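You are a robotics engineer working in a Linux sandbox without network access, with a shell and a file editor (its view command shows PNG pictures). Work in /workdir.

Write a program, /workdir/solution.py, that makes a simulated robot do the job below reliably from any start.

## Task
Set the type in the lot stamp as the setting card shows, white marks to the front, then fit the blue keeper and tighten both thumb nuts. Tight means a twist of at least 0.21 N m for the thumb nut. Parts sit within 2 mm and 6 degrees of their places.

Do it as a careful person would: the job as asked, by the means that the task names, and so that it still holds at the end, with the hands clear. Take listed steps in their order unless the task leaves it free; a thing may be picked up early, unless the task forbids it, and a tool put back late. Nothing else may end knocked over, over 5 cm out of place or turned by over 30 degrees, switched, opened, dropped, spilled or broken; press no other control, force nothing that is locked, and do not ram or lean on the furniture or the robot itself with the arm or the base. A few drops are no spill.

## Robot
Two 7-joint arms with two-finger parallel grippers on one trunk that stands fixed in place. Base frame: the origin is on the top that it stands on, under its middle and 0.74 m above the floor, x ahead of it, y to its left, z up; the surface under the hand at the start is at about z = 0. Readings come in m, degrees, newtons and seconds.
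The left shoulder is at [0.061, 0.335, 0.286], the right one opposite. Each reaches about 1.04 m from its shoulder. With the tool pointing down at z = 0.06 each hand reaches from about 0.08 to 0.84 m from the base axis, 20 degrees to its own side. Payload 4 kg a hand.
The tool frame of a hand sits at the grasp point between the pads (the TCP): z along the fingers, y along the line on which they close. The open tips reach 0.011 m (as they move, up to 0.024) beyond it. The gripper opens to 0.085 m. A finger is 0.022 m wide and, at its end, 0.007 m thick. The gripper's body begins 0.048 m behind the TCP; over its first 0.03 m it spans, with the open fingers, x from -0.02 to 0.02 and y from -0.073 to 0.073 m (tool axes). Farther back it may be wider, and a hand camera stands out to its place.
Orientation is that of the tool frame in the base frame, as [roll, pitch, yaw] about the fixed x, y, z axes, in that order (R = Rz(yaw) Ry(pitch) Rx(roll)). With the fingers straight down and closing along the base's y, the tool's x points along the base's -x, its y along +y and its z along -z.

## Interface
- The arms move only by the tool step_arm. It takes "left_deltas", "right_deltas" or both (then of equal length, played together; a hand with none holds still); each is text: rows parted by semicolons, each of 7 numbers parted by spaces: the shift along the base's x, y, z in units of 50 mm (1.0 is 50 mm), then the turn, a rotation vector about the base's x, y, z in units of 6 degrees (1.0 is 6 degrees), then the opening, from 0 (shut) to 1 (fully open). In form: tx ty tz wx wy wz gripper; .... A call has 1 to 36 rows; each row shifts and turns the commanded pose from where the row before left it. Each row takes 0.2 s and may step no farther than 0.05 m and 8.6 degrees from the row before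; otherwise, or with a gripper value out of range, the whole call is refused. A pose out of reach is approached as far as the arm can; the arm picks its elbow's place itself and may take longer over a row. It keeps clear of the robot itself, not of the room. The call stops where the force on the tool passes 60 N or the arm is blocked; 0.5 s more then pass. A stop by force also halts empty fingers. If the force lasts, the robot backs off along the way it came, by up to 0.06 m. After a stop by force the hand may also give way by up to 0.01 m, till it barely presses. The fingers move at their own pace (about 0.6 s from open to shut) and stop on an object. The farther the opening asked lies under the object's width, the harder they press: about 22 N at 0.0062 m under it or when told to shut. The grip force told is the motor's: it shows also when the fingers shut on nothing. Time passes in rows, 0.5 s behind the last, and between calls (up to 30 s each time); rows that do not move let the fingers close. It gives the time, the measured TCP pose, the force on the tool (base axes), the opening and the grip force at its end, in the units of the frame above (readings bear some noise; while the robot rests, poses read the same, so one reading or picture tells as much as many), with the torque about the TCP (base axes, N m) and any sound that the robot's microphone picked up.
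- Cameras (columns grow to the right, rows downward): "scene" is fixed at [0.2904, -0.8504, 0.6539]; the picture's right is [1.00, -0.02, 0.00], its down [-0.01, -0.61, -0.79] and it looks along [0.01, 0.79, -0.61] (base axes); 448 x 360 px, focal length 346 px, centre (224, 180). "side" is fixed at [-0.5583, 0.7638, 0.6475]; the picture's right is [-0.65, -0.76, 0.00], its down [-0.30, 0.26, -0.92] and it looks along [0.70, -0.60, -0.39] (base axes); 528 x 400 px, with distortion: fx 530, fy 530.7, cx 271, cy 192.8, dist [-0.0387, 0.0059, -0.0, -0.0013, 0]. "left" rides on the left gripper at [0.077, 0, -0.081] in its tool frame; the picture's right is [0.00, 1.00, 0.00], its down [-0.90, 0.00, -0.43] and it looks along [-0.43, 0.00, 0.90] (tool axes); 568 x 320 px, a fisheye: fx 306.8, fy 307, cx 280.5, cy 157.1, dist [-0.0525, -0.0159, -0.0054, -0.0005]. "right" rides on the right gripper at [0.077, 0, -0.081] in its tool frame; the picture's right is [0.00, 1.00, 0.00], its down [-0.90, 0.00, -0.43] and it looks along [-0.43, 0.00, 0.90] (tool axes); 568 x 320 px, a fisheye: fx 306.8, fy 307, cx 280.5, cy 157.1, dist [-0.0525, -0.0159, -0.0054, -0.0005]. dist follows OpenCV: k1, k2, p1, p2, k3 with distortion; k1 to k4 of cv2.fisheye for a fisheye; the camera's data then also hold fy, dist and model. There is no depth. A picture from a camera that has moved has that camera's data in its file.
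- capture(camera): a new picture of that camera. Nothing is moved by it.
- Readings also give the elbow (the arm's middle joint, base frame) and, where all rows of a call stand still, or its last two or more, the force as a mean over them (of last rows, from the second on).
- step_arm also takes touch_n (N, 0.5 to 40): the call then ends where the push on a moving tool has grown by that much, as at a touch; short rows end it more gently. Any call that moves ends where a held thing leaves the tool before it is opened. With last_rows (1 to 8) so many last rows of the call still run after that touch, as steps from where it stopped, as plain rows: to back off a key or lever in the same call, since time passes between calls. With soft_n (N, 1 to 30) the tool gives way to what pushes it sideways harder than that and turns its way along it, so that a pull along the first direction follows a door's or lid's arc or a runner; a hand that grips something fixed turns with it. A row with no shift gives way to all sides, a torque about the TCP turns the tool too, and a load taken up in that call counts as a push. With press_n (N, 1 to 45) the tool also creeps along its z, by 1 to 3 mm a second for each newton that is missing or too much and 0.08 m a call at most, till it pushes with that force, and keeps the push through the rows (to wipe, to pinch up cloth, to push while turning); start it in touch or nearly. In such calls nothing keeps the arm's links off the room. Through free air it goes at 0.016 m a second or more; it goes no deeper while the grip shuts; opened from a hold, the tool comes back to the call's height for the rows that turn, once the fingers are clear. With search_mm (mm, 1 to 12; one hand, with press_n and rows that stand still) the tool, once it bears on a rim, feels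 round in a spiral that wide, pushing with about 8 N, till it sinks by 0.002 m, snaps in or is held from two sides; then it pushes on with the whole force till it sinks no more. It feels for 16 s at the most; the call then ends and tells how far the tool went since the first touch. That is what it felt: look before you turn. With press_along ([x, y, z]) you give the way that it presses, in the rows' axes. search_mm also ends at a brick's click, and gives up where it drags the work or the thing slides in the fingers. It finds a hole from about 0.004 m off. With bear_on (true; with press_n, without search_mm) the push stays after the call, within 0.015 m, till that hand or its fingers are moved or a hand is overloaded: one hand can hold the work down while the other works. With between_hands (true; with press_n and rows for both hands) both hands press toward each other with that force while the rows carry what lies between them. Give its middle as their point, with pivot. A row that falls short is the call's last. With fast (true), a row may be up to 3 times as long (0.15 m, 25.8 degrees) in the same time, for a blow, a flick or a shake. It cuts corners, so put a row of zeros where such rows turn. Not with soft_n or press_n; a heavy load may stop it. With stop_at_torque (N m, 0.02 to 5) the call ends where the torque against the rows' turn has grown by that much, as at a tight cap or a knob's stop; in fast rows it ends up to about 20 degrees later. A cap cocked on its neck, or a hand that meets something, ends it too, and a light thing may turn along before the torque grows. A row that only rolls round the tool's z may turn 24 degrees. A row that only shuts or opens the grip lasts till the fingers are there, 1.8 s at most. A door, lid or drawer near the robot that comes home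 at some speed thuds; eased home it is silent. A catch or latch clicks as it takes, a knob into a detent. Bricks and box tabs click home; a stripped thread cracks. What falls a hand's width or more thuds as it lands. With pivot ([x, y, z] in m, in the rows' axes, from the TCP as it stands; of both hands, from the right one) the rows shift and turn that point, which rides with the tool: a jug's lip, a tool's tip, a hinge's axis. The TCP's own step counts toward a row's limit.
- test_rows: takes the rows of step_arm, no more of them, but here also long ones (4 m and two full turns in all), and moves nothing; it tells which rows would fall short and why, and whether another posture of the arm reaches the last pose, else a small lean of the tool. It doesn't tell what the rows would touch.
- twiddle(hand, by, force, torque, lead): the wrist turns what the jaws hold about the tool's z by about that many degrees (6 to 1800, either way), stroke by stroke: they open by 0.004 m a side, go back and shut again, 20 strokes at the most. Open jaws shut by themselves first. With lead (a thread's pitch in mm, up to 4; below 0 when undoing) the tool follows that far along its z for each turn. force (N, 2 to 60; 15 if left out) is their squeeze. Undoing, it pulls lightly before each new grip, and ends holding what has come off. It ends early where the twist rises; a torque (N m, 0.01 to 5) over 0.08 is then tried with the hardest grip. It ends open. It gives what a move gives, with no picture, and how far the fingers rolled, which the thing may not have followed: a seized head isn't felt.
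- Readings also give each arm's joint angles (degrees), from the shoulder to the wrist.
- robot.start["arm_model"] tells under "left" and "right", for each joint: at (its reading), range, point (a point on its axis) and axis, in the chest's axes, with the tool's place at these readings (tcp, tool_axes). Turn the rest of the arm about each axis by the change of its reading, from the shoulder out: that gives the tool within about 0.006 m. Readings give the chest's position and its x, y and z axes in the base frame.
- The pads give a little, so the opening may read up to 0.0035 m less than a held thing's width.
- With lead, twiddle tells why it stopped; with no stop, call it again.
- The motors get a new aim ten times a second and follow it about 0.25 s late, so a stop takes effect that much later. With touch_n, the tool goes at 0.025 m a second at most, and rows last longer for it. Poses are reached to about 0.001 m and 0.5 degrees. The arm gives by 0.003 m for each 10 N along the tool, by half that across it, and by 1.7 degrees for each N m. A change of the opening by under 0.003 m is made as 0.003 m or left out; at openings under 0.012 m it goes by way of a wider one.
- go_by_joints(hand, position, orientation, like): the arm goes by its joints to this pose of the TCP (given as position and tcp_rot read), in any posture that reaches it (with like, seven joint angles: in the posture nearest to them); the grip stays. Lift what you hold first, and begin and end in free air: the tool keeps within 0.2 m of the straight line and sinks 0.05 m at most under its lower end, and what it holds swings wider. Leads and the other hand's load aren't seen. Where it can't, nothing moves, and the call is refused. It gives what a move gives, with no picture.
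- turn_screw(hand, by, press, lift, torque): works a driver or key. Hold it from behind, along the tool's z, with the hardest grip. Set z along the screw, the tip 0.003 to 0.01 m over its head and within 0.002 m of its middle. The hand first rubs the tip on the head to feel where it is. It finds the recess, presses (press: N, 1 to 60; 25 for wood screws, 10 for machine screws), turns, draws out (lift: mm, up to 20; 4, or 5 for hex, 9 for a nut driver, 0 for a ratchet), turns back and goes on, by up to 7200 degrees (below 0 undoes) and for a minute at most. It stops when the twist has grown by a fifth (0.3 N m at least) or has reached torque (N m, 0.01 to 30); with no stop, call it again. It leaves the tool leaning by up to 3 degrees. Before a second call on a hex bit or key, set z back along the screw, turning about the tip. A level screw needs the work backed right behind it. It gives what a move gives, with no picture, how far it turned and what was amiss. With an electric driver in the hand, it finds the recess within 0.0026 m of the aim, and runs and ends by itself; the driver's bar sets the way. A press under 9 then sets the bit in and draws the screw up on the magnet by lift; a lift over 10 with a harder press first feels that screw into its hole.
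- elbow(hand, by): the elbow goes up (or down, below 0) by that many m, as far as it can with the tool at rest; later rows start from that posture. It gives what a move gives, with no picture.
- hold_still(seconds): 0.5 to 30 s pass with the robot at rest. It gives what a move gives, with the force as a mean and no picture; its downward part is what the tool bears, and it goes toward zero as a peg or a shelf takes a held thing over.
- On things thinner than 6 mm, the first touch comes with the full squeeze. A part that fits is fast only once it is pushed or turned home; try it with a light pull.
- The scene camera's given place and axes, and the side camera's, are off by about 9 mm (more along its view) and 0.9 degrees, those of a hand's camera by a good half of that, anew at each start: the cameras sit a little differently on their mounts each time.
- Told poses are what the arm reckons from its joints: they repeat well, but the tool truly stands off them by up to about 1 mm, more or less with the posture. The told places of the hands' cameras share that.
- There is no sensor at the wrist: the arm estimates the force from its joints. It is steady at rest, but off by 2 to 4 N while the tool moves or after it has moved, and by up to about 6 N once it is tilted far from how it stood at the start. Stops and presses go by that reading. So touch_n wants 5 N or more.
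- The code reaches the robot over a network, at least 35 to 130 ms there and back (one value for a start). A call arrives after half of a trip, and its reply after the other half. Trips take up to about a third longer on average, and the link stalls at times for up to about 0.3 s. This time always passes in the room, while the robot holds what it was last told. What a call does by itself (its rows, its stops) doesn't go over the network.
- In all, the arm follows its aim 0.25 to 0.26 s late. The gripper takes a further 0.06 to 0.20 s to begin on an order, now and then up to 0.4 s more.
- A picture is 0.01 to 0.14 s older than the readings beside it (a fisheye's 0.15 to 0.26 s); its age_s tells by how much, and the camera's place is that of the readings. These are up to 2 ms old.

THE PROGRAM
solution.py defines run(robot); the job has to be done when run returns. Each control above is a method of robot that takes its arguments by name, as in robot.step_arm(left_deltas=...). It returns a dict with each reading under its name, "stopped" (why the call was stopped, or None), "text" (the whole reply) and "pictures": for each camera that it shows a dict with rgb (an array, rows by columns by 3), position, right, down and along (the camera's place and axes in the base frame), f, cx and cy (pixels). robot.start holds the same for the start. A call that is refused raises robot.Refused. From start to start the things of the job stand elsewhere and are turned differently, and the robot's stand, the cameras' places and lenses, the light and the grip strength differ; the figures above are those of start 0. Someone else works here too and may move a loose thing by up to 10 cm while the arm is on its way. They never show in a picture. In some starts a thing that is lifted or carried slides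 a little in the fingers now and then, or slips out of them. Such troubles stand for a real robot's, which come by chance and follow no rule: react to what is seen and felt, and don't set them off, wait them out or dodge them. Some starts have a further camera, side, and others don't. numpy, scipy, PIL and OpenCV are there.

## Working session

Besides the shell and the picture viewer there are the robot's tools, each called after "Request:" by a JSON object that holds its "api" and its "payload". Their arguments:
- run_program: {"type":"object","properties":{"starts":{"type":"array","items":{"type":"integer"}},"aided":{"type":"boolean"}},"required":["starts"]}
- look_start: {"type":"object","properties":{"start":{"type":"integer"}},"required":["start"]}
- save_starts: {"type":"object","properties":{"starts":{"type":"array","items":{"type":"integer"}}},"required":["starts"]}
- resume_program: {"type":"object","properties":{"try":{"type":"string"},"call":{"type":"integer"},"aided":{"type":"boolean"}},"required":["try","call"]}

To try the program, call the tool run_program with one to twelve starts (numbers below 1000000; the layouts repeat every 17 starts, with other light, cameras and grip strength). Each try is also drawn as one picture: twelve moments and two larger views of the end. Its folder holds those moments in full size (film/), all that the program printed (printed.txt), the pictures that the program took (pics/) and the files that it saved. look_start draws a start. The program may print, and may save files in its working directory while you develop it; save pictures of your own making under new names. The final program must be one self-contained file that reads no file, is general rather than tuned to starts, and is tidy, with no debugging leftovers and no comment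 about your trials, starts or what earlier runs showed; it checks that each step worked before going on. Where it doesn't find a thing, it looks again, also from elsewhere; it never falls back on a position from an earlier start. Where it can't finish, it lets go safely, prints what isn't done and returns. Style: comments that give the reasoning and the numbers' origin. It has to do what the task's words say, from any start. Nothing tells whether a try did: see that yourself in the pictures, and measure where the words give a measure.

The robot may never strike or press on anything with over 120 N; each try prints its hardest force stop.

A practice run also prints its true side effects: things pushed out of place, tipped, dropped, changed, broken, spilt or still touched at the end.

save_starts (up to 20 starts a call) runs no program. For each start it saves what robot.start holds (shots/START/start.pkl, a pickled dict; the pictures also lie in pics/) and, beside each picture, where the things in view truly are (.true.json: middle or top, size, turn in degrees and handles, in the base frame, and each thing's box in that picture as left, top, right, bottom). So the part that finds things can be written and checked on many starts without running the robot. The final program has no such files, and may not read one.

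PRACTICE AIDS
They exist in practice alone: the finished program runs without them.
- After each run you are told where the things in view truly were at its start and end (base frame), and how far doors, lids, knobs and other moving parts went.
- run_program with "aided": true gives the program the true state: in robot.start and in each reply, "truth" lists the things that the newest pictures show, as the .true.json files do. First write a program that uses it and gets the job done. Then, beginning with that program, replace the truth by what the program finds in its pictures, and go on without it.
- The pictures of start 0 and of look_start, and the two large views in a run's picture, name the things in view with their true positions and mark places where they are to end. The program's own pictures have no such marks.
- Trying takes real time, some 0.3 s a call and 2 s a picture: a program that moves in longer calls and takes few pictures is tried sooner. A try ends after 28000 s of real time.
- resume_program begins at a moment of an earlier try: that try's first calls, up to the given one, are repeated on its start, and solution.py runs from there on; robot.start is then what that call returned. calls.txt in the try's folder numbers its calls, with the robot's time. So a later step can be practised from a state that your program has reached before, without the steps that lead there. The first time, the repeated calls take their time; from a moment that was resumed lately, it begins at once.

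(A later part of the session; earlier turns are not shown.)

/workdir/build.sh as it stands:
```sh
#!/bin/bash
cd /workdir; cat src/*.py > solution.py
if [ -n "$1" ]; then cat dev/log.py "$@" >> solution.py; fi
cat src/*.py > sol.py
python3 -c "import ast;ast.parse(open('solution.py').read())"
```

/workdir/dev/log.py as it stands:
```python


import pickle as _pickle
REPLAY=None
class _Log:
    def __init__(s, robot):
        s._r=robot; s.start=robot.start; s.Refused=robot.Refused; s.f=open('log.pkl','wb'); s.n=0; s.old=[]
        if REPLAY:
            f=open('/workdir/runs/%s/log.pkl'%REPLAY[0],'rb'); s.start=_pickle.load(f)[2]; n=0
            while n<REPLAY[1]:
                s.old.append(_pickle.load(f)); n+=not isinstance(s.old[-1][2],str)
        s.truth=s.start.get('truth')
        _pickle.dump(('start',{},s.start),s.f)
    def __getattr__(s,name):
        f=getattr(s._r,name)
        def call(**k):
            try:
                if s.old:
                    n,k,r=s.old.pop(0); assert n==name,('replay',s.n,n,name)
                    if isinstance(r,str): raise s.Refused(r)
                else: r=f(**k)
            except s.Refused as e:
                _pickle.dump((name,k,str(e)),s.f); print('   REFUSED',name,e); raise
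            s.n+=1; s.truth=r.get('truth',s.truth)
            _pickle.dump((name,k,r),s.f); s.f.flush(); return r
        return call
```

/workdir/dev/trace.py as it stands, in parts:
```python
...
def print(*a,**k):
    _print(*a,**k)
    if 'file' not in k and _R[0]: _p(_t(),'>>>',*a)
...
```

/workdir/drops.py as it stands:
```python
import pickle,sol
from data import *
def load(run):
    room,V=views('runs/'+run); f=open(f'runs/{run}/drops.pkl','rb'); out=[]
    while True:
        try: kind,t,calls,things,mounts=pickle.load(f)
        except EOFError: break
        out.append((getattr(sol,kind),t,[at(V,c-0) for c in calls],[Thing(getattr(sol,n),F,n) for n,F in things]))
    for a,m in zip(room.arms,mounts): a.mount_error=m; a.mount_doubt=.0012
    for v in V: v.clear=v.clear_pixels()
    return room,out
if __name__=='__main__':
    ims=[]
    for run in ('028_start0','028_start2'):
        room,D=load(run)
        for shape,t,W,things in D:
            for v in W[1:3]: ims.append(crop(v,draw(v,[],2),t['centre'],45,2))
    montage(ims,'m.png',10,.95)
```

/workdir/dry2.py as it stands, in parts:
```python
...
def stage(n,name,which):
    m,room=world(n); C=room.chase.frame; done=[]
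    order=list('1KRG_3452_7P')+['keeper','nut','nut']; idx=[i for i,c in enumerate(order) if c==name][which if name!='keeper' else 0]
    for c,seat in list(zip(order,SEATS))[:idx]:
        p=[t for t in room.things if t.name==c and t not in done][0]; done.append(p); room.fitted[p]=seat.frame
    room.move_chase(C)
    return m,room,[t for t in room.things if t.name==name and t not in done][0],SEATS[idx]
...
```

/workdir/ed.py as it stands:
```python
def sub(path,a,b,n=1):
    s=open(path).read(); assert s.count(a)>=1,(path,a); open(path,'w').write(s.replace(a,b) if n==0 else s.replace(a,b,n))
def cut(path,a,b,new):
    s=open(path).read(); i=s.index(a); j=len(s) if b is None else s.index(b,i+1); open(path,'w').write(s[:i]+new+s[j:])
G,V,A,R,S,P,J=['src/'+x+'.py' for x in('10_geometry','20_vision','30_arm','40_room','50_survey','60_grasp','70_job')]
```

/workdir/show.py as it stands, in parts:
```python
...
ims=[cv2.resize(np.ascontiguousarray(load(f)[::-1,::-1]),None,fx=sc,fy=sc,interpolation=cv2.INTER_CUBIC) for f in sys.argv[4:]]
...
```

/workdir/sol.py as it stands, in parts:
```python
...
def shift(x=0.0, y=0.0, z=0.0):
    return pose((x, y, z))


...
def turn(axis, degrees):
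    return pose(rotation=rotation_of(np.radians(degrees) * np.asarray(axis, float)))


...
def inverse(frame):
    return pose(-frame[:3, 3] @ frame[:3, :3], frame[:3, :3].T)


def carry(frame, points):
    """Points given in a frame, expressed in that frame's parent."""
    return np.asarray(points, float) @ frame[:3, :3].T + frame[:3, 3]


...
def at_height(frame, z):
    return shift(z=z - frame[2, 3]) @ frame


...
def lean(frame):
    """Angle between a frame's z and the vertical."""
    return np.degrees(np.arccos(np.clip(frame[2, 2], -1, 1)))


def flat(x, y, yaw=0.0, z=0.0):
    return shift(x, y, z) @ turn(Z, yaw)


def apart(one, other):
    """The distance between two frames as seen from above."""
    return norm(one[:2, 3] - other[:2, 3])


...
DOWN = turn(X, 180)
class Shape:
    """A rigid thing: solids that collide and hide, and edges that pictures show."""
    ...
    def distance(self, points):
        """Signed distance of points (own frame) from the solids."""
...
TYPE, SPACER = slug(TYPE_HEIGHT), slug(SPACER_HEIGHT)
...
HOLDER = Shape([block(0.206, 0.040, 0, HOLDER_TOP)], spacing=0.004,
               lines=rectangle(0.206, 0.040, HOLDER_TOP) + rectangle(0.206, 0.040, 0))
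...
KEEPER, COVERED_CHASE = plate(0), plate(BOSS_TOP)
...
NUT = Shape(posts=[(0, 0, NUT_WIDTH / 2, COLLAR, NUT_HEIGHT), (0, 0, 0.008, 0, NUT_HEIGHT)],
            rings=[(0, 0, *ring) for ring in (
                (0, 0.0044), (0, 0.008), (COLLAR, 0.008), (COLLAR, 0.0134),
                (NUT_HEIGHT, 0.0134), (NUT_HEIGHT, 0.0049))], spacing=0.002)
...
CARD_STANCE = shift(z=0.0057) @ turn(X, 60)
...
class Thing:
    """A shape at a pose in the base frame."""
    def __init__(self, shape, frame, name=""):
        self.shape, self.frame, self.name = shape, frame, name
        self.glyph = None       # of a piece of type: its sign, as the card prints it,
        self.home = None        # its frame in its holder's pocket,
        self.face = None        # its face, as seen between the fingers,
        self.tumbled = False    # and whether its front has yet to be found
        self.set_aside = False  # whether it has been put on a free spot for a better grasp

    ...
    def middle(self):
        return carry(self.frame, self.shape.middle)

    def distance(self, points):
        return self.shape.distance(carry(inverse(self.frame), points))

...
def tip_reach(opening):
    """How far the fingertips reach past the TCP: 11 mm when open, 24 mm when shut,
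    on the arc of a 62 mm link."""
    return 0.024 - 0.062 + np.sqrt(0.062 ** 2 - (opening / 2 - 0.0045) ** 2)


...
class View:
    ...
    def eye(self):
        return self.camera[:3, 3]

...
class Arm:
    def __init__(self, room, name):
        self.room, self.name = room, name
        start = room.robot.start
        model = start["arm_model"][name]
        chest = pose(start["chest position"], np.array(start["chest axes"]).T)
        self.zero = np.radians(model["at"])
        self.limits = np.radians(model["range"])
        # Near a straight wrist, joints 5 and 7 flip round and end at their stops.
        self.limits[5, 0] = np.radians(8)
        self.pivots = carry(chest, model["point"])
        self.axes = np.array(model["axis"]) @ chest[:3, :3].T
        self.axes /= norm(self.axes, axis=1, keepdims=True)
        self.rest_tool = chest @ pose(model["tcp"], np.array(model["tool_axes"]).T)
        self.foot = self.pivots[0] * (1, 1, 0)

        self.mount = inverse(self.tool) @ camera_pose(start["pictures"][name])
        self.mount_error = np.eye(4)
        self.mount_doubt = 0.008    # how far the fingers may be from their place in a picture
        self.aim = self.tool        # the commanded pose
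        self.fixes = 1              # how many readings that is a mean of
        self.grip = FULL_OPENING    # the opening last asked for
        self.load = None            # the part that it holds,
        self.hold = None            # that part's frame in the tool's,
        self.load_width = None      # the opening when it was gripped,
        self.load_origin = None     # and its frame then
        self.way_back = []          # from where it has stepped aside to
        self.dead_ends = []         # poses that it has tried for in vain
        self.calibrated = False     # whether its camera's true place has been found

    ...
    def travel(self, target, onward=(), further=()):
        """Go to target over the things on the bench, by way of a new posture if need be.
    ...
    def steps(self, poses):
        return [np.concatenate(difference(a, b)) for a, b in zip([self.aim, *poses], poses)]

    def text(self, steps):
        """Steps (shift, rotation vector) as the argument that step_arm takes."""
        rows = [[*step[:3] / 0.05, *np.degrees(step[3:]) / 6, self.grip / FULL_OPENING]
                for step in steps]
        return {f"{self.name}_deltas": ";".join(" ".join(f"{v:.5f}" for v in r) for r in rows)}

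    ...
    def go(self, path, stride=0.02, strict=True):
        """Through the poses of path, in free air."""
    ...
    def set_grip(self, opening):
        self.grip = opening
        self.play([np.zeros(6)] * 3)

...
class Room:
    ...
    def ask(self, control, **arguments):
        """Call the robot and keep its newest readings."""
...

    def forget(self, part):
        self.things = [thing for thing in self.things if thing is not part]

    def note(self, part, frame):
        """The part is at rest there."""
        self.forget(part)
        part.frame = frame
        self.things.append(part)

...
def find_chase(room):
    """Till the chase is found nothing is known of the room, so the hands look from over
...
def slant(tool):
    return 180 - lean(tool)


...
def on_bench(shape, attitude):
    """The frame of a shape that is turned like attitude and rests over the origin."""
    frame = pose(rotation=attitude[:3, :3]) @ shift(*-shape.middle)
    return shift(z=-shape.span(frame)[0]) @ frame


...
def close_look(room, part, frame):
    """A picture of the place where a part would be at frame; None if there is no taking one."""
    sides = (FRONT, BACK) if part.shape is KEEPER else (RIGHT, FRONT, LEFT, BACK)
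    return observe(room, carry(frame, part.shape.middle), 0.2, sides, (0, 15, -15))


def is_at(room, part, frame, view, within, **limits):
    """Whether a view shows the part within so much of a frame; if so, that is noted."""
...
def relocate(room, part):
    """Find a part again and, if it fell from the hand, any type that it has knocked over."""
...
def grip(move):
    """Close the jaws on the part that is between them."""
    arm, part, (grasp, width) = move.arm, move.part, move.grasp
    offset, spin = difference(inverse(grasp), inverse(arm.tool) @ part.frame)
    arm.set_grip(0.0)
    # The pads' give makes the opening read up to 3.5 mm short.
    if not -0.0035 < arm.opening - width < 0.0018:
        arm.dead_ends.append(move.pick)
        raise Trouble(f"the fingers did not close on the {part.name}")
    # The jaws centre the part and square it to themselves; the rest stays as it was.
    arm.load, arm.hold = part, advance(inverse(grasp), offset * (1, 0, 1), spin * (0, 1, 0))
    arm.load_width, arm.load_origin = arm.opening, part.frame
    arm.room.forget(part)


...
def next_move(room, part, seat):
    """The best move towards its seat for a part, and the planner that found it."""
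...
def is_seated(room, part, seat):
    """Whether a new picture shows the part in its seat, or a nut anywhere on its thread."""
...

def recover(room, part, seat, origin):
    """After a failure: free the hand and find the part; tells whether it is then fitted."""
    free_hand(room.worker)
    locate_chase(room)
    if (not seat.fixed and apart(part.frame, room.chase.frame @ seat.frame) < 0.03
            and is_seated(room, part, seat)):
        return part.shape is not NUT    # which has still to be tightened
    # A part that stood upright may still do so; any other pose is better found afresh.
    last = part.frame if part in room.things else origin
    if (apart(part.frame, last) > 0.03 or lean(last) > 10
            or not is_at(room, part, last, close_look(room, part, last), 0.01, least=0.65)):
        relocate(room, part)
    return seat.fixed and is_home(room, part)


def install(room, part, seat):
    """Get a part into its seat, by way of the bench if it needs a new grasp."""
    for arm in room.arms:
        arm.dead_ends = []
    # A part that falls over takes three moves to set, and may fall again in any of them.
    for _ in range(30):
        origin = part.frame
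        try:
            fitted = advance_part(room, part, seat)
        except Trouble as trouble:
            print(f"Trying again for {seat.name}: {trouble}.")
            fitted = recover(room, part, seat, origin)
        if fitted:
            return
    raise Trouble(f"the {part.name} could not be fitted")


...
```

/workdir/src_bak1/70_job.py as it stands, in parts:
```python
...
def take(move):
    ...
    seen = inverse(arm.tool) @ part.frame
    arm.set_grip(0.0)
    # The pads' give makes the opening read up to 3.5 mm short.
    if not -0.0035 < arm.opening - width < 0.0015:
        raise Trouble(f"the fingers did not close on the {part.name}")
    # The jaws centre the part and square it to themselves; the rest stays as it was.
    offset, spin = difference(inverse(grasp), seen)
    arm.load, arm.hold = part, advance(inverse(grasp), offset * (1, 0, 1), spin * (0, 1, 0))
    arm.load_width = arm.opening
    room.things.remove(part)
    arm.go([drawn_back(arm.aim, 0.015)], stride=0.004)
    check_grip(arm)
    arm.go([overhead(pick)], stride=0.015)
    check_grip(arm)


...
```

```bash
cd /workdir && grep -n "load_origin" src/*.py dev/*.py | cut -c1-170 && cat > e.py <<'EOF'
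from ed import *
sub(G,'''        self.shape, self.frame, self.name = shape, frame, name
''','''        self.shape, self.frame, self.name = shape, frame, name
        self.origin = frame     # where it last rested, while it is in the hand or lost
''')
sub(R,'''    def forget(self, part):
''','''    def forget(self, part):
        """The part is no longer at rest where it was."""
        part.origin = part.frame
''')
sub(A,'''        self.load_width = None      # the opening when it was gripped,
        self.load_origin = None     # and its frame then
''','''        self.load_width = None      # and the opening when it was gripped
''')
sub(J,'''    arm.load_width, arm.load_origin = arm.opening, part.frame
''','''    arm.load_width = arm.opening
''')
sub(J,'arm.load_origin','part.origin',0)
sub(J,'def recover(room, part, seat, origin):','def recover(room, part, seat):')
sub(J,'''    # A part that stood upright may still do so; any other pose is better found afresh.
    last = part.frame if part in room.things else origin
    if (apart(part.frame, last) > 0.03 or lean(last) > 10
            or not is_at(room, part, last, close_look(room, part, last), 0.01, least=0.65)):
        relocate(room, part)
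''','''    # A part that stood upright may still do so; any other pose is better found afresh.
    fell = part not in room.things
    last = part.origin if fell else part.frame
    if (apart(part.frame, last) > 0.03 or lean(last) > 10
            or not is_at(room, part, last, close_look(room, part, last), 0.01, least=0.65)):
        relocate(room, part)
    # Type that has landed on its foot may yet have spun round.
    part.tumbled |= fell and part.shape is TYPE
''')
sub(J,'''        origin = part.frame
''','')
sub(J,'recover(room, part, seat, origin)','recover(room, part, seat)')
EOF
python3 e.py; grep -n "origin" src/*.py | cut -c1-150; grep -n "load_origin\|recover(" *.py | grep -v "^sol" | head
```

```text
src/30_arm.py:43:        self.load_origin = None     # and its frame then
src/70_job.py:187:    arm.load_width, arm.load_origin = arm.opening, part.frame
src/70_job.py:380:    elif norm((part.frame - arm.load_origin)[:3, 3]) < 0.02:
src/70_job.py:383:        release(arm, arm.load_origin)
src/70_job.py:385:        put_down(arm, arm.load_origin)
src/70_job.py:391:        stance = on_bench(part.shape, np.eye(4) if lean(part.frame) < 10 else arm.load_origin)
dev/drops.py:13:            k=rng.random(); o=inverse(C)@arm.load_origin
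src/10_geometry.py:184:# pictures. Each frame has its origin under the part's middle, x along the row
src/10_geometry.py:262:# The card leans back by 30 degrees. Its frame has its origin in the middle of the lower
src/10_geometry.py:278:        self.origin = frame     # where it last rested, while it is in the hand or lost
src/20_vision.py:215:    (length, width), origin = size, np.array([-0.2, -0.9])
src/20_vision.py:216:    grid = origin + cell * np.stack(np.meshgrid(np.arange(300), np.arange(450)), -1)
src/40_room.py:47:        part.origin = part.frame
src/60_grasp.py:187:    """The frame of a shape that is turned like attitude and rests over the origin."""
src/70_job.py:380:    elif norm((part.frame - part.origin)[:3, 3]) < 0.02:
src/70_job.py:383:        release(arm, part.origin)
src/70_job.py:385:        put_down(arm, part.origin)
src/70_job.py:391:        stance = on_bench(part.shape, np.eye(4) if lean(part.frame) < 10 else part.origin)
src/70_job.py:494:    last = part.origin if fell else part.frame
e.py:12:        self.load_origin = None     # and its frame then
e.py:15:sub(J,'''    arm.load_width, arm.load_origin = arm.opening, part.frame
e.py:18:sub(J,'arm.load_origin','part.origin',0)
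e.py:19:sub(J,'def recover(room, part, seat, origin):','def recover(room, part, seat):')
e.py:36:sub(J,'recover(room, part, seat, origin)','recover(room, part, seat)')
```

```bash
cd /workdir && cat > e.py <<'EOF'
from ed import *
sub(J,'''    if (not seat.fixed and apart(part.frame, room.chase.frame @ seat.frame) < 0.03
            and is_seated(room, part, seat)):
''','''    near = apart(part.frame, room.chase.frame @ seat.frame) < 0.03
    if near and not (seat.fixed or part.tumbled) and is_seated(room, part, seat):
''')
EOF
python3 e.py; sed -i 's/arm.load_origin/arm.load.origin/' dev/drops.py; ./build.sh dev/trace.py; cat lg.py | head -30; cat show.py; python3 - <<'EOF'
import lg,cv2,numpy as np
L=lg.load('runs/057_start10'); n=0; ims=[]
for name,k,r in L[1:]:
    if isinstance(r,str): continue
    n+=1
    if name=='capture' and n in(1353,1358,1362,1388,1392,1345): ims.append(np.array(r['pictures'][k['camera']]['rgb'])[...,::-1].copy()); print(n,k)
cv2.imwrite('m.png',np.vstack([np.hstack(ims[i:i+2]) for i in range(0,6,2)]))
EOF
```

```text
import pickle,sys,numpy as np
def load(d):
    f=open(d+'/log.pkl','rb'); out=[]
    while True:
        try: out.append(pickle.load(f))
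        except EOFError: return out
if __name__=='__main__':
    L=load(sys.argv[1]); a=int(sys.argv[2]) if len(sys.argv)>2 else 0; b=int(sys.argv[3]) if len(sys.argv)>3 else len(L)
    for i,(n,k,r) in list(enumerate(L))[a:b]:
        if isinstance(r,str): print(i,n,k,'REFUSED',r); continue
        h='left' if ('left_deltas' in k or k.get('hand')=='left' or k.get('camera')=='left') else 'right'
        kk={x:(y if not x.endswith('deltas') else y.count(';')+1) for x,y in k.items()}
        if n=='test_rows': print(i,n,kk,r['text'][:260].replace('\n',' ')); continue
        print(i,n,kk,r.get('time'),r.get(h+'_position'),r.get(h+'_tcp_rot'),r.get(h+'_joint angles'),r.get(h+'_force'),r.get(h+'_grip_width'),r.get('stopped'))
import cv2,sys,pickle,numpy as np
def load(f):
    if f.endswith('.pkl'): return pickle.load(open(f,'rb'))[0]['rgb'][...,::-1]
    return cv2.imread(f)
out=sys.argv[1]; sc=float(sys.argv[2]); cols=int(sys.argv[3])
ims=[cv2.resize(np.ascontiguousarray(load(f)[::-1,::-1]),None,fx=sc,fy=sc,interpolation=cv2.INTER_CUBIC) for f in sys.argv[4:]]
while len(ims)%cols: ims.append(ims[0]*0)
cv2.imwrite(out,np.vstack([np.hstack(ims[i:i+cols]) for i in range(0,len(ims),cols)]))
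1345 {'camera': 'left'}
1353 {'camera': 'left'}
1358 {'camera': 'left'}
1362 {'camera': 'left'}
1388 {'camera': 'left'}
1392 {'camera': 'left'}
```

View /workdir/m.png

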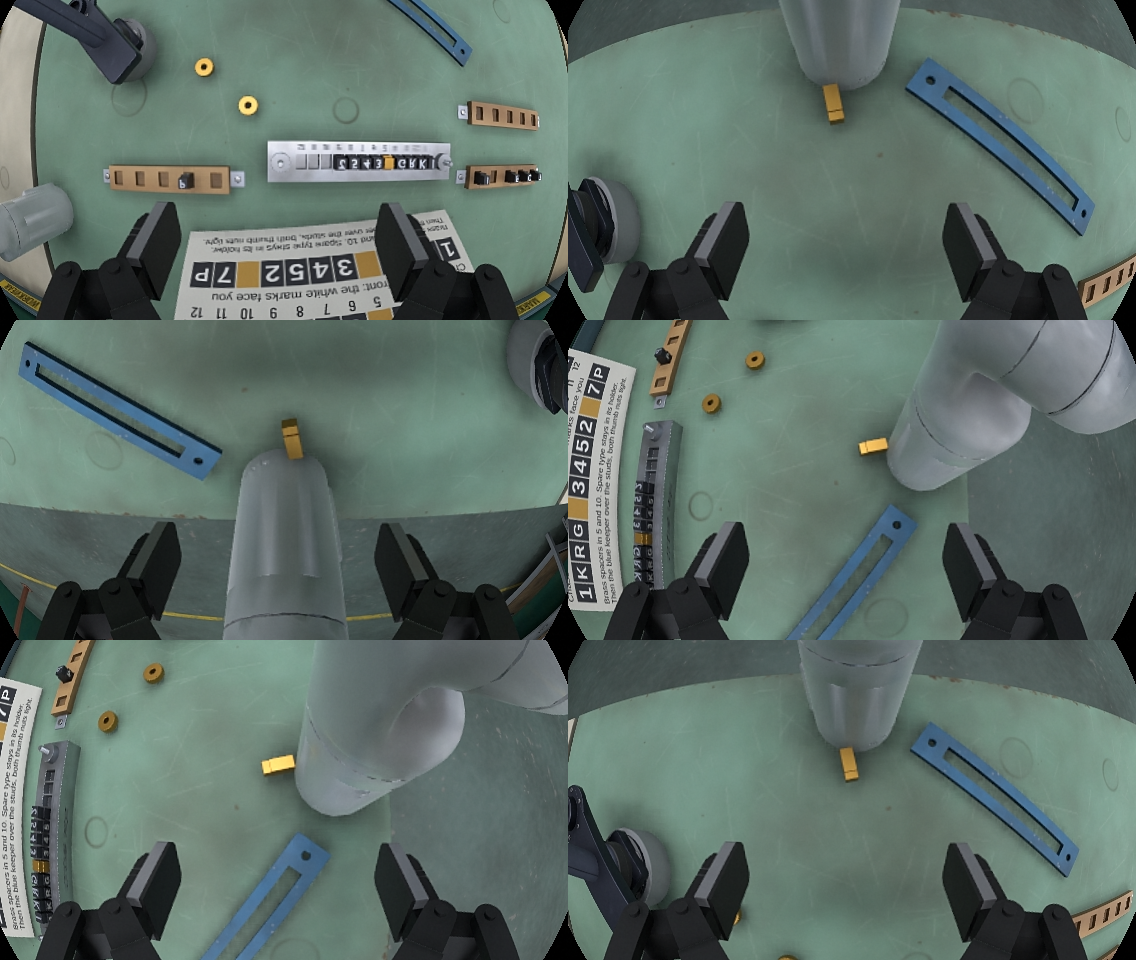

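```bash
cd /workdir && cat dry2.py mock.py
```

```text
"""displaced parts: python3 dry2.py name count seed [run]"""
import sys,time,numpy as np,lay,multiprocessing as mp
from sol import *
from dry import world
cv2.setNumThreads(1)
def stage(n,name,which):
    m,room=world(n); C=room.chase.frame; done=[]
    order=list('1KRG_3452_7P')+['keeper','nut','nut']; idx=[i for i,c in enumerate(order) if c==name][which if name!='keeper' else 0]
    for c,seat in list(zip(order,SEATS))[:idx]:
        p=[t for t in room.things if t.name==c and t not in done][0]; done.append(p); room.fitted[p]=seat.frame
    room.move_chase(C)
    return m,room,[t for t in room.things if t.name==name and t not in done][0],SEATS[idx]
def free(room,part,F):
    P=carry(F,np.vstack([part.shape.points,part.shape.core]))
    return min(t.distance(P).min() for t in room.obstacles if t is not part)>.003
def one(job):
    name,seed,run=job; rng=np.random.default_rng(seed); n=int(rng.integers(17)); m,room,part,seat=stage(n,name,int(rng.integers(2)))
    for _ in range(200):
        a,d=rng.uniform(0,2*np.pi),rng.uniform(.04,.1); F=shift(d*np.cos(a),d*np.sin(a))@part.frame
        if free(room,part,F): break
    else: return seed,n,None,'nofree',0
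    part.frame=F; P=(*part.middle[:2].round(3).tolist(),round(heading(F))); log=[]; t=time.time()
    for a in room.arms: a.go([at_height(a.tool,.36)])
    for k in range(7):
        try: mv,pl=next_move(room,part,seat); final=pl is direct_move
        except Trouble: log.append('NONE'); break
        a=mv.arm; log.append('%s%d/%d%s%s'%(a.name[0],slant(mv.pick).round(),slant(mv.place).round(),'' if final else '*' if pl is detour else 'DRAG','@%d'%round(1000*carry(mv.grasp.tool,(0,0,.02))[0]) if name=='keeper' else ''))
        if run:
            try:
                a.grip=mv.grasp.width+SLACK; a.travel(overhead(mv.pick),[mv.pick],[[*w,mv.place] for w in a.crossings(overhead(mv.pick),overhead(mv.place))]); a.go([mv.pick]); room.forget(part); a.load=part; a.hold=inverse(mv.grasp.tool)
                if pl is drag: a.go([mv.place])
                else: a.go([overhead(mv.pick)]); a.travel(drawn_back(overhead(mv.place),.025*(not final)),[mv.place]); a.go([mv.place])
                a.load=None; a.go([overhead(mv.place)])
            except Trouble as e:
                log.append('TROUBLE(%s%s)'%('loaded ' if a.load else '',str(e)[-40:])); a.load=None; room.note(part,part.frame); continue
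        room.note(part,mv.goal); part.set_aside=True
        if final: break
    else: log.append('NONE(endless)')
    return seed,n,P,' '.join(log),time.time()-t
if __name__=='__main__':
    name,count,seed=sys.argv[1],int(sys.argv[2]),int(sys.argv[3]); run=len(sys.argv)>4; bad=0; direct=0
    seeds=range(seed,seed+count) if count else map(int,sys.argv[4].split(','))
    with mp.Pool(2) as p:
        for s,n,P,log,t in p.imap(one,[(name,s,run) for s in seeds]):
            bad+='NONE' in log; direct+=' ' not in log and 'NONE' not in log
            if 'NONE' in log or 'DRAG' in log or 'TROUBLE' in log or t>25 or not count: print(s,n,P,log,'%ds'%t,flush=True)
    print(name,'none',bad,'direct',direct,'of',count)
"""Kinematic stand-in built from the published arm model, for checking plans offline."""
import numpy as np,pickle
from sol import *
import lay
class Mock:
    class Refused(Exception): pass
    def __init__(s,n):
        s.start=lay.start(n); s.R=Room(s); s.arms={a.name:a for a in s.R.arms}
        s.q={k:a.joints for k,a in s.arms.items()}; s.w={k:.085 for k in s.q}; s.t=0; s.calls={}; s.least=1; s.bad=[]
    def cnt(s,k): s.calls[k]=s.calls.get(k,0)+1
    def reply(s,stopped=None):
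        r={'time':s.t,'stopped':stopped,'text':''}
        for k,a in s.arms.items():
            T,_,p=a.forward(s.q[k]); r[k+'_position']=T[:3,3].tolist(); r[k+'_tcp_rot']=Rotation.from_matrix(T[:3,:3]).as_euler('xyz',True).tolist()
            r[k+'_joint angles']=np.degrees(s.q[k]).round(2).tolist(); r[k+'_grip_width']=s.w[k]; r[k+'_elbow']=p[3]; r[k+'_force']=[0,0,0]
        return r
    def skel(s,k,q):
        T,_,p=s.arms[k].forward(q); P=[s.arms[k].foot,p[1],p[3],p[5],carry(T,(0,0,-.06))]
        return np.vstack([np.linspace(a,b,8) for a,b in zip(P,P[1:])]+[carry(T,[(.06,0,-.1)])])
    def gap(s,k,q):
        o='left' if k=='right' else 'right'
        return norm(s.skel(k,q)[:,None]-s.skel(o,s.q[o])[None],axis=2).min()-.095
    def sim(s,kw):
        k='left' if 'left_deltas' in kw else 'right'; a=s.arms[k]; T=a.forward(s.q[k])[0]; path=[]
        for r in kw[k+'_deltas'].split(';'):
            v=np.array(r.split(),float); T=advance(T,v[:3]*.05,np.radians(v[3:6]*6)); path.append(T)
        tr=a.follow(s.q[k],path)
        ok=tr is not None and (tr>a.limits[:,0]-.1*np.eye(7)[5]).all() and (tr<a.limits[:,1]).all()
        g=min(s.gap(k,q) for q in tr[::-2]) if ok else 0
        return k,tr,ok,g,len(path),v[6]
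    def test_rows(s,**kw):
        s.cnt('test'); k,tr,ok,g,n,_=s.sim(kw); return {'text':'every row is in reach' if ok and g>.01 else 'fall short'}
    def step_arm(s,**kw):
        s.cnt('step'); k,tr,ok,g,n,w=s.sim(kw); s.t+=n*.2+.5; s.w[k]=w*.085
        if not ok: s.bad.append('limit'); return s.reply('blocked')
        s.least=min(s.least,g); s.q[k]=tr[-1]; return s.reply()
    def hold_still(s,seconds): s.t+=seconds; return s.reply()
    def elbow(s,hand,by):
        s.cnt('elbow'); a=s.arms[hand]; q=s.q[hand]; T=a.forward(q)[0]
        for _ in range(60):
            _,J,p=a.forward(q); n=np.linalg.svd(J)[2][-1]
            c=[a.follow(q+d*.05*n,[T]) for d in(1,-1)]; c=[t[-1] for t in c if t is not None and (t[-1]>a.limits[:,0]).all() and (t[-1]<a.limits[:,1]).all()]
            c=[x for x in c if a.forward(x)[2][3,2]>p[3,2]+1e-5]
            if not c: break
            q=c[0]
        s.q[hand]=q; s.t+=3; return s.reply()
    def go_by_joints(s,hand,position,like,orientation):
        s.cnt('joints'); a=s.arms[hand]; tr=a.follow(np.radians(like),[pose(position,Rotation.from_euler('xyz',orientation,True).as_matrix())])
        if tr is None: raise s.Refused('no')
        s.q[hand]=tr[-1]; s.t+=5; return s.reply()
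```

```bash
cd /workdir && cat dry.py | head -40; cat > dry3.py <<'EOF'
"""fallen parts that have come to rest against something: python3 dry3.py name count seed where"""
import sys,time,numpy as np,lay,multiprocessing as mp
from sol import *
from dry2 import stage
cv2.setNumThreads(1)
def one(job):
    name,seed,where=job; rng=np.random.default_rng(seed); n=int(rng.integers(17)); m,room,part,seat=stage(n,name,0 if name not in('_','nut') else int(rng.integers(2)))
    sh=part.shape; room.forget(part)
    real=Thing(Shape([],[(0,0,.049,0,.09)]+[(*a.foot[:2],.049,0,.29) for a in room.arms]),np.eye(4))
    obs=[real,*room.walls,*room.things]
    tg={'foot':[real],'card':[room.walls[1]],'chase':[room.chase],'holder':[t for t in room.things if t.shape is HOLDER],'keeper':[t for t in room.things if t.shape is KEEPER]}[where]
    att=[np.eye(4),turn(X,180),turn(X,90)] if sh is NUT else [turn(X,90),turn(Y,90),turn(Y,90)]
    A=turn(Z,rng.uniform(0,360))@att[rng.integers(3)]; st=on_bench(sh,A); want=rng.uniform(0,.012)
    for _ in range(60000):
        xy=rng.uniform((0.02,-.6),(.7,.6)); F=shift(*xy)@st; c=carry(F,sh.middle)
        if min(t.distance(c) for t in tg)>.04: continue
        if where=='foot' and abs(xy[1])>.36: continue
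        if where=='card' and (inverse(room.walls[1].frame@inverse(CARD_STANCE))@F)[1,3]>.03: continue
        P=carry(F,np.vstack([sh.points,sh.core]))
        if min(t.distance(P).min() for t in obs)>0 and abs(min(t.distance(P).min() for t in tg)-want)<.001: break
    else: return seed,n,None,'nofree',0
    room.note(part,F); part.tumbled=sh is TYPE; P=(*part.middle[:2].round(3).tolist(),round(lean(F)),round(1000*want)); log=[]; t=time.time()
    for k in range(6):
        if lean(part.frame)<10: part.tumbled=False
        try: mv,pl=next_move(room,part,seat); final=pl is direct_move
        except Trouble: log.append('NONE'); break
        a=mv.arm; log.append('%s%d/%d%s'%(a.name[0],slant(mv.pick).round(),slant(mv.place).round(),'' if final else '*' if pl is detour else pl.__name__.upper()))
        room.note(part,mv.goal); part.set_aside=pl is detour
        if final or pl is detour: break
    else: log.append('NONE(endless)')
    return seed,n,P,' '.join(log),time.time()-t
if __name__=='__main__':
    name,count,seed,where=sys.argv[1],int(sys.argv[2]),int(sys.argv[3]),sys.argv[4]; bad=0; T=[]
    with mp.Pool(2) as p:
        for s,n,P,log,t in p.imap(one,[(name,s,where) for s in range(seed,seed+count)]):
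            bad+='NONE' in log; T.append(t)
            if len(sys.argv)>5 and ('NONE' in log or sys.argv[5]=='all'): print(s,n,P,log,'%ds'%t,flush=True)
    print(name,where,'none',bad,'of',count,'time mean %.1f max %.1f'%(np.mean(T),max(T)))
EOF
export OMP_NUM_THREADS=1 OPENBLAS_NUM_THREADS=1; time python3 dry3.py 3 20 0 foot all;  for w in card chase holder; do timeout 150 python3 dry3.py 3 20 0 $w v; done
```

```text
import sys,time,numpy as np,lay
from sol import *
from mock import Mock
SEAT={}
for row,(x0,y) in zip(('12345','7CFGJ','KPR'),((-.384,-.08),(-.384,.03),(.216,.03))):
    for i,c in enumerate(row): SEAT[c]=(x0+.042*i,y)
CARDS={0:(0.568,-0.075,-85)}
def world(n):
    m=Mock(n); room=Room(m); T=lay.truths(n); C=lay.chase_of(T)
    room.chase=Thing(CHASE,C,'chase'); room.things=[room.chase]+[Thing(HOLDER,C@shift(x,y),'holder') for x,y in((-.3,-.08),(-.3,.03),(.3,.03))]
    room.things+=[Thing(TYPE,C@shift(*SEAT[c],.008),c) for c in SEAT]
    room.walls=[Thing(Shape([((-2,.33,0),(2,1,2))]),C)]
    card=C@shift(0,.14)
    for t in T:
        F=flat(*t['centre'][:2],t['yaw'])
        if 'card' in t['name']: card=F@shift(0,-.0965)
        if 'nut' in t['name']: room.things.append(Thing(NUT,F,'nut'))
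        if 'keeper' in t['name']: room.things.append(Thing(KEEPER,F,'keeper'))
        if 'spacer' in t['name']:
            if t['tilt']==90: F=F@shift(z=.01)@turn(X,90)@shift(z=-.017)
            if t['tilt']==61: F=F@shift(z=.014)@turn(Y,-61)@shift(z=-.017)
            room.things.append(Thing(SPACER,F,'_'))
    room.walls.append(Thing(CARD,card@turn(X,62)))
    room.worker=room.arms[n!=10]
    for a in room.arms: a.calibrated=True
    return m,room
def do(m,room,part,goals,log):
    for k in range(4):
        t=time.time(); final=True
        mv=direct_move(room,part,goals)
        if mv is None: final=False; mv=detour(room,part)
        if mv is None: log.append(part.name+':NONE'); return
        a=mv.arm; log.append('%s:%s%d/%d%s'%(part.name,a.name[0],slant(mv.pick).round(),slant(mv.place).round(),'' if final else '*'))
        try:
            a.set_grip(.085); a.travel(overhead(mv.pick),[mv.pick]); a.set_grip(mv.grasp.width); a.go([mv.pick]); room.things.remove(part); a.load=part; a.hold=inverse(mv.grasp.tool)
            a.go([overhead(mv.pick)]); a.travel(overhead(mv.place),[mv.place]); a.go([mv.place]); a.load=None; part.frame=mv.goal; part.set_aside=True; room.things.append(part); a.go([overhead(mv.place)])
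        except Trouble as e: log.append('TROUBLE(%s)'%e); a.load=None; return
        if time.time()-t>8: log.append('[%ds]'%(time.time()-t))
        if final: return
if __name__=='__main__':
0 14 (0.039, 0.263, 90, 0) NONE 4s
1 8 (0.129, 0.351, 90, 2) NONE 4s
2 14 (0.128, -0.292, 90, 10) r45/45* 1s
3 13 (0.094, 0.264, 90, 10) NONE 4s
4 12 (0.105, 0.269, 90, 12) NONE 3s
5 11 (0.059, -0.255, 90, 6) NONE 4s
6 7 (0.123, 0.343, 90, 4) NONE 3s
7 16 (0.138, 0.311, 90, 9) r60/30* 1s
8 12 (0.061, 0.013, 90, 4) NONE 1s
9 7 (0.111, -0.277, 90, 7) NONE 3s
10 13 (0.073, 0.009, 90, 10) NONE 1s
11 2 (0.072, 0.255, 90, 7) NONE 5s
12 10 (0.023, -0.273, 90, 2) NONE 4s
13 15 (0.061, 0.034, 90, 10) NONE 1s
14 2 (0.116, -0.292, 90, 8) NONE 3s
15 15 (0.023, 0.069, 90, 4) NONE 3s
16 9 (0.128, -0.347, 90, 1) r45/45* 3s
17 12 (0.113, -0.275, 90, 7) NONE 3s
18 15 (0.124, -0.31, 90, 3) NONE 3s
19 10 (0.024, -0.266, 90, 3) NONE 3s
3 foot none 17 of 20 time mean 3.4 max 5.1
10 13 (0.527, -0.369, 90, 10) NONE 4s
14 2 (0.445, 0.175, 90, 8) NONE 4s
3 card none 2 of 20 time mean 4.0 max 6.1
6 7 (0.424, 0.078, 90, 4) NONE 5s
14 2 (0.429, 0.053, 90, 8) NONE 4s
3 chase none 2 of 20 time mean 3.9 max 6.0
12 10 (0.23, -0.007, 90, 2) NONE 3s
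3 holder none 1 of 20 time mean 3.0 max 5.5
real	0m36.809s
user	1m9.396s
sys	0m1.216s
```

```bash
cd /workdir && cat > dev/margin.py <<'EOF'
# dev only: how near do the robot's own limits let the fingertips come to its columns?
def run(robot):
    room=Room(robot); find_chase(room)
    for arm in room.arms:
        other=room.arms[arm is room.arms[0]]; sg=np.sign(arm.foot[1])
        for label,centre,bearing in (('own',arm.foot,-sg*30),('own',arm.foot,-sg*70),('other',other.foot,sg*40),('pedestal',np.zeros(3),sg*45)):
            for tilt,w in ((45,.045),(-45,.045),(60,.025),(-30,.045)):
                def tool(r):
                    F=flat(*centre[:2],bearing)@shift(r,0,.002+.011*abs(np.sin(np.radians(tilt))))
                    return F@turn(Z,180*(tilt>0))@DOWN@turn(Y,tilt)@shift(z=-tip_reach(w))
                T=tool(.14); T=T if T[:3,2]@(centre-T[:3,3])*1>0 else None
                try:
                    arm.grip=w; arm.travel(at_height(tool(.14),.125),[tool(.14)]); arm.set_grip(w); arm.go([at_height(tool(.14),.1)])
                except Trouble as e: print(arm.name,label,bearing,tilt,e); continue
                last=None
                for r in np.arange(.10,.039,-.004):
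                    t=room.ask('test_rows',**arm.text(arm.steps([at_height(tool(r),.05),tool(r)] if label!='pedestal' else [tool(.14),tool(r)])))['text']
                    if 'fall short' in t: break
                    last=r
                print(arm.name,label,bearing,tilt,w,'dir',(tool(.1)[:2,2]@(centre-tool(.1)[:3,3])[:2]).round(3),'last ok',last and round(last,3),t[:230].replace('\n',' ') if 'fall short' in t else '')
                arm.go([at_height(arm.aim,.16)],strict=False)
EOF
./build.sh dev/margin.py; python3 - <<'EOF'
from sol import *
for tilt in(45,-45):
    T=shift(.1,0,0)@turn(Z,180*(tilt>0))@DOWN@turn(Y,tilt); print(tilt,T[:3,2].round(2),T[:3,0].round(2))
EOF
```

```text
45 [-0.71  0.   -0.71] [-0.71  0.    0.71]
-45 [-0.71 -0.   -0.71] [ 0.71 -0.   -0.71]
```

Request:
{"api": "run_program", "payload": {"starts": [3], "aided": true}}

```text
start 3: the program ran to its end; ended at 382 s after 442 calls; force stops 0; side effects: none; picture: runs/058_start3/film.png
truly, at the start (base frame, m): letter p type middle [0.405, -0.288, 0.027], turned -90.0 degrees; figure seven type middle [0.405, 0.354, 0.027], turned -90.0 degrees; brass spacer middle [0.286, -0.148, 0.017], turned -107.0 degrees; figure two type middle [0.295, 0.312, 0.027], turned -90.0 degrees; figure five type middle [0.295, 0.186, 0.027], turned -90.0 degrees; figure four type middle [0.295, 0.228, 0.027], turned -90.0 degrees; figure three type middle [0.295, 0.27, 0.027], turned -90.0 degrees; brass spacer middle [0.226, -0.161, 0.017], turned 90.0 degrees; letter g type middle [0.405, 0.228, 0.027], turned -90.0 degrees; letter r type middle [0.405, -0.33, 0.027], turned -90.0 degrees; letter k type middle [0.405, -0.246, 0.027], turned -90.0 degrees; figure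 one type middle [0.295, 0.354, 0.027], turned -90.0 degrees; keeper plate middle [0.184, 0.002, 0.004], turned -67.0 degrees; thumb nut middle [0.351, -0.272, 0.008], turned -85.0 degrees; thumb nut middle [0.337, -0.379, 0.008], turned -39.0 degrees; setting card middle [0.556, -0.028, 0.133], turned -91.0 degrees
truly, at the end (base frame, m): letter p type middle [0.405, -0.288, 0.027], turned -90.0 degrees; figure seven type middle [0.405, 0.354, 0.027], turned -90.0 degrees; brass spacer middle [0.286, -0.148, 0.017], turned -107.0 degrees; figure two type middle [0.295, 0.312, 0.027], turned -90.0 degrees; figure five type middle [0.295, 0.186, 0.027], turned -90.0 degrees; figure four type middle [0.295, 0.228, 0.027], turned -90.0 degrees; figure three type middle [0.295, 0.27, 0.027], turned -90.0 degrees; brass spacer middle [0.226, -0.161, 0.017], turned 90.0 degrees; letter g type middle [0.405, 0.228, 0.027], turned -90.0 degrees; letter r type middle [0.405, -0.33, 0.027], turned -90.0 degrees; letter k type middle [0.405, -0.246, 0.027], turned -90.0 degrees; figure one type middle [0.295, 0.354, 0.027], turned -90.0 degrees; keeper plate middle [0.184, 0.002, 0.004], turned -67.0 degrees; thumb nut middle [0.351, -0.272, 0.008], turned -85.0 degrees; thumb nut middle [0.337, -0.379, 0.008], turned -39.0 degrees; letter f type middle [0.405, 0.27, 0.027], turned -90.0 degrees
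 0.104 last ok 0.06 right hand would fall short: row 1, 2 (row 1: the arm would meet the robot's body; short by 0.006 m and 0.0 degrees; another posture of the arm reaches the last pose)
right own 30.0 -30 0.045 dir 0.055 last ok 0.068 right hand would fall short: row 1, 2 (row 1: joint 4 at its end (1 is at the shoulder); short by 0.004 m and 0.0 degrees; no clear posture reaches the last pose from here; it does with the tool turned by [11.0, 7.0, -7.0] degrees
right own 70.0 45 0.045 dir 0.081 last ok 0.06 right hand would fall short: row 1 (row 1: the arm would meet the robot's body; short by 0.003 m and 0.0 degrees; another posture of the arm reaches the last pose)
right own 70.0 -45 0.045 dir 0.081 last ok 0.06 right hand would fall short: row 1, 2 (row 1: the arm would meet the robot's body; short by 0.003 m and 0.0 degrees; another posture of the arm reaches the last pose)
right own 70.0 60 0.025 dir 0.104 last ok 0.06 right hand would fall short: row 1, 2 (row 1: the arm would meet the robot's body; short by 0.003 m and 0.0 degrees; another posture of the arm reaches the last pose)
right own 70.0 -30 0.045 dir 0.055 last ok 0.072 right hand would fall short: row 2 (row 2: the arm would meet the robot's body; short by 0.023 m and 0.0 degrees; another posture of the arm reaches the last pose)
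right other -40.0 45 0.045 dir 0.081 last ok 0.06 right hand would fall short: row 1, 2 (row 1: the arm would meet the robot's body; short by 0.006 m and 0.0 degrees; another posture of the arm reaches the last pose)
right other -40.0 -45 0.045 dir 0.081 last ok 0.06 right hand would fall short: row 1, 2 (row 1: the arm would meet the robot's body; short by 0.006 m and 0.0 degrees; another posture of the arm reaches the last pose)
right other -40.0 60 0.025 dir 0.104 last ok 0.06 right hand would fall short: row 1, 2 (row 1: the arm would meet the robot's body; short by 0.006 m and 0.0 degrees; another posture of the arm reaches the last pose)
right other -40.0 -30 0.045 dir 0.055 last ok 0.06 right hand would fall short: row 1, 2 (row 1: the arm would meet the robot's body; short by 0.008 m and 0.0 degrees; another posture of the arm reaches the last pose)
right pedestal -45.0 45 the right arm finds no way to [ 0.11  -0.11   0.125]
right pedestal -45.0 -45 the right arm finds no way to [ 0.11  -0.11   0.125]
right pedestal -45.0 60 the right arm finds no way to [ 0.113 -0.113  0.125]
right pedestal -45.0 -30 the right arm finds no way to [ 0.107 -0.107  0.125]
```

```bash
cd /workdir && sed -e 's/hand would fall short://' runs/058_start3/printed.txt | cut -c1-150
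```

```text
left own -30.0 45 0.045 dir 0.081 last ok 0.064 left  row 2 (row 2: the arm would meet the robot's body; short by 0.019 m and 0.0 degrees; another pos
left own -30.0 -45 0.045 dir 0.081 last ok 0.064 left  row 2 (row 2: the arm would meet the robot's body; short by 0.019 m and 0.0 degrees; another po
left own -30.0 60 0.025 dir 0.104 last ok 0.064 left  row 1 (row 1: the arm would meet the robot's body; short by 0.003 m and 0.0 degrees; another pos
left own -30.0 -30 0.045 dir 0.055 last ok 0.068 left  row 2 (row 2: joint 4 at its end (1 is at the shoulder); short by 0.024 m and 0.0 degrees; no c
left own -70.0 45 0.045 dir 0.081 last ok 0.06 left  row 1, 2 (row 1: the arm would meet the robot's body; short by 0.003 m and 0.0 degrees; another p
left own -70.0 -45 0.045 dir 0.081 last ok 0.06 left  row 1, 2 (row 1: the arm would meet the robot's body; short by 0.003 m and 0.0 degrees; another 
left own -70.0 60 0.025 dir 0.104 last ok 0.06 left  row 1, 2 (row 1: the arm would meet the robot's body; short by 0.003 m and 0.0 degrees; another p
left own -70.0 -30 0.045 dir 0.055 last ok 0.076 left  row 2 (row 2: the arm would meet the robot's body; short by 0.007 m and 0.0 degrees; another po
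left other 40.0 45 0.045 dir 0.081 last ok 0.06 left  row 1, 2 (row 1: the arm would meet the robot's body; short by 0.006 m and 0.0 degrees; another 
left other 40.0 -45 0.045 dir 0.081 last ok 0.06 left  row 1, 2 (row 1: the arm would meet the robot's body; short by 0.006 m and 0.0 degrees; another
left other 40.0 60 0.025 dir 0.104 last ok 0.06 left  row 1, 2 (row 1: the arm would meet the robot's body; short by 0.006 m and 0.0 degrees; another 
left other 40.0 -30 0.045 dir 0.055 last ok 0.06 left  row 1, 2 (row 1: the arm would meet the robot's body; short by 0.008 m and 0.0 degrees; another
left pedestal 45.0 45 the left arm finds no way to [0.11  0.11  0.125]
left pedestal 45.0 -45 the left arm finds no way to [0.11  0.11  0.125]
left pedestal 45.0 60 the left arm finds no way to [0.113 0.113 0.125]
left pedestal 45.0 -30 the left arm finds no way to [0.107 0.107 0.125]
right own 30.0 45 0.045 dir 0.081 last ok 0.06 right  row 1, 2 (row 1: the arm would meet the robot's body; short by 0.006 m and 0.0 degrees; another 
right own 30.0 -45 0.045 dir 0.081 last ok 0.06 right  row 1, 2 (row 1: the arm would meet the robot's body; short by 0.008 m and 0.0 degrees; another
right own 30.0 60 0.025 dir 0.104 last ok 0.06 right  row 1, 2 (row 1: the arm would meet the robot's body; short by 0.006 m and 0.0 degrees; another 
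right own 30.0 -30 0.045 dir 0.055 last ok 0.068 right  row 1, 2 (row 1: joint 4 at its end (1 is at the shoulder); short by 0.004 m and 0.0 degrees; 
right own 70.0 45 0.045 dir 0.081 last ok 0.06 right  row 1 (row 1: the arm would meet the robot's body; short by 0.003 m and 0.0 degrees; another pos
right own 70.0 -45 0.045 dir 0.081 last ok 0.06 right  row 1, 2 (row 1: the arm would meet the robot's body; short by 0.003 m and 0.0 degrees; another
right own 70.0 60 0.025 dir 0.104 last ok 0.06 right  row 1, 2 (row 1: the arm would meet the robot's body; short by 0.003 m and 0.0 degrees; another 
right own 70.0 -30 0.045 dir 0.055 last ok 0.072 right  row 2 (row 2: the arm would meet the robot's body; short by 0.023 m and 0.0 degrees; another p
right other -40.0 45 0.045 dir 0.081 last ok 0.06 right  row 1, 2 (row 1: the arm would meet the robot's body; short by 0.006 m and 0.0 degrees; anoth
right other -40.0 -45 0.045 dir 0.081 last ok 0.06 right  row 1, 2 (row 1: the arm would meet the robot's body; short by 0.006 m and 0.0 degrees; anot
right other -40.0 60 0.025 dir 0.104 last ok 0.06 right  row 1, 2 (row 1: the arm would meet the robot's body; short by 0.006 m and 0.0 degrees; anoth
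right other -40.0 -30 0.045 dir 0.055 last ok 0.06 right  row 1, 2 (row 1: the arm would meet the robot's body; short by 0.008 m and 0.0 degrees; anot
right pedestal -45.0 45 the right arm finds no way to [ 0.11  -0.11   0.125]
right pedestal -45.0 -45 the right arm finds no way to [ 0.11  -0.11   0.125]
right pedestal -45.0 60 the right arm finds no way to [ 0.113 -0.113  0.125]
right pedestal -45.0 -30 the right arm finds no way to [ 0.107 -0.107  0.125]
```

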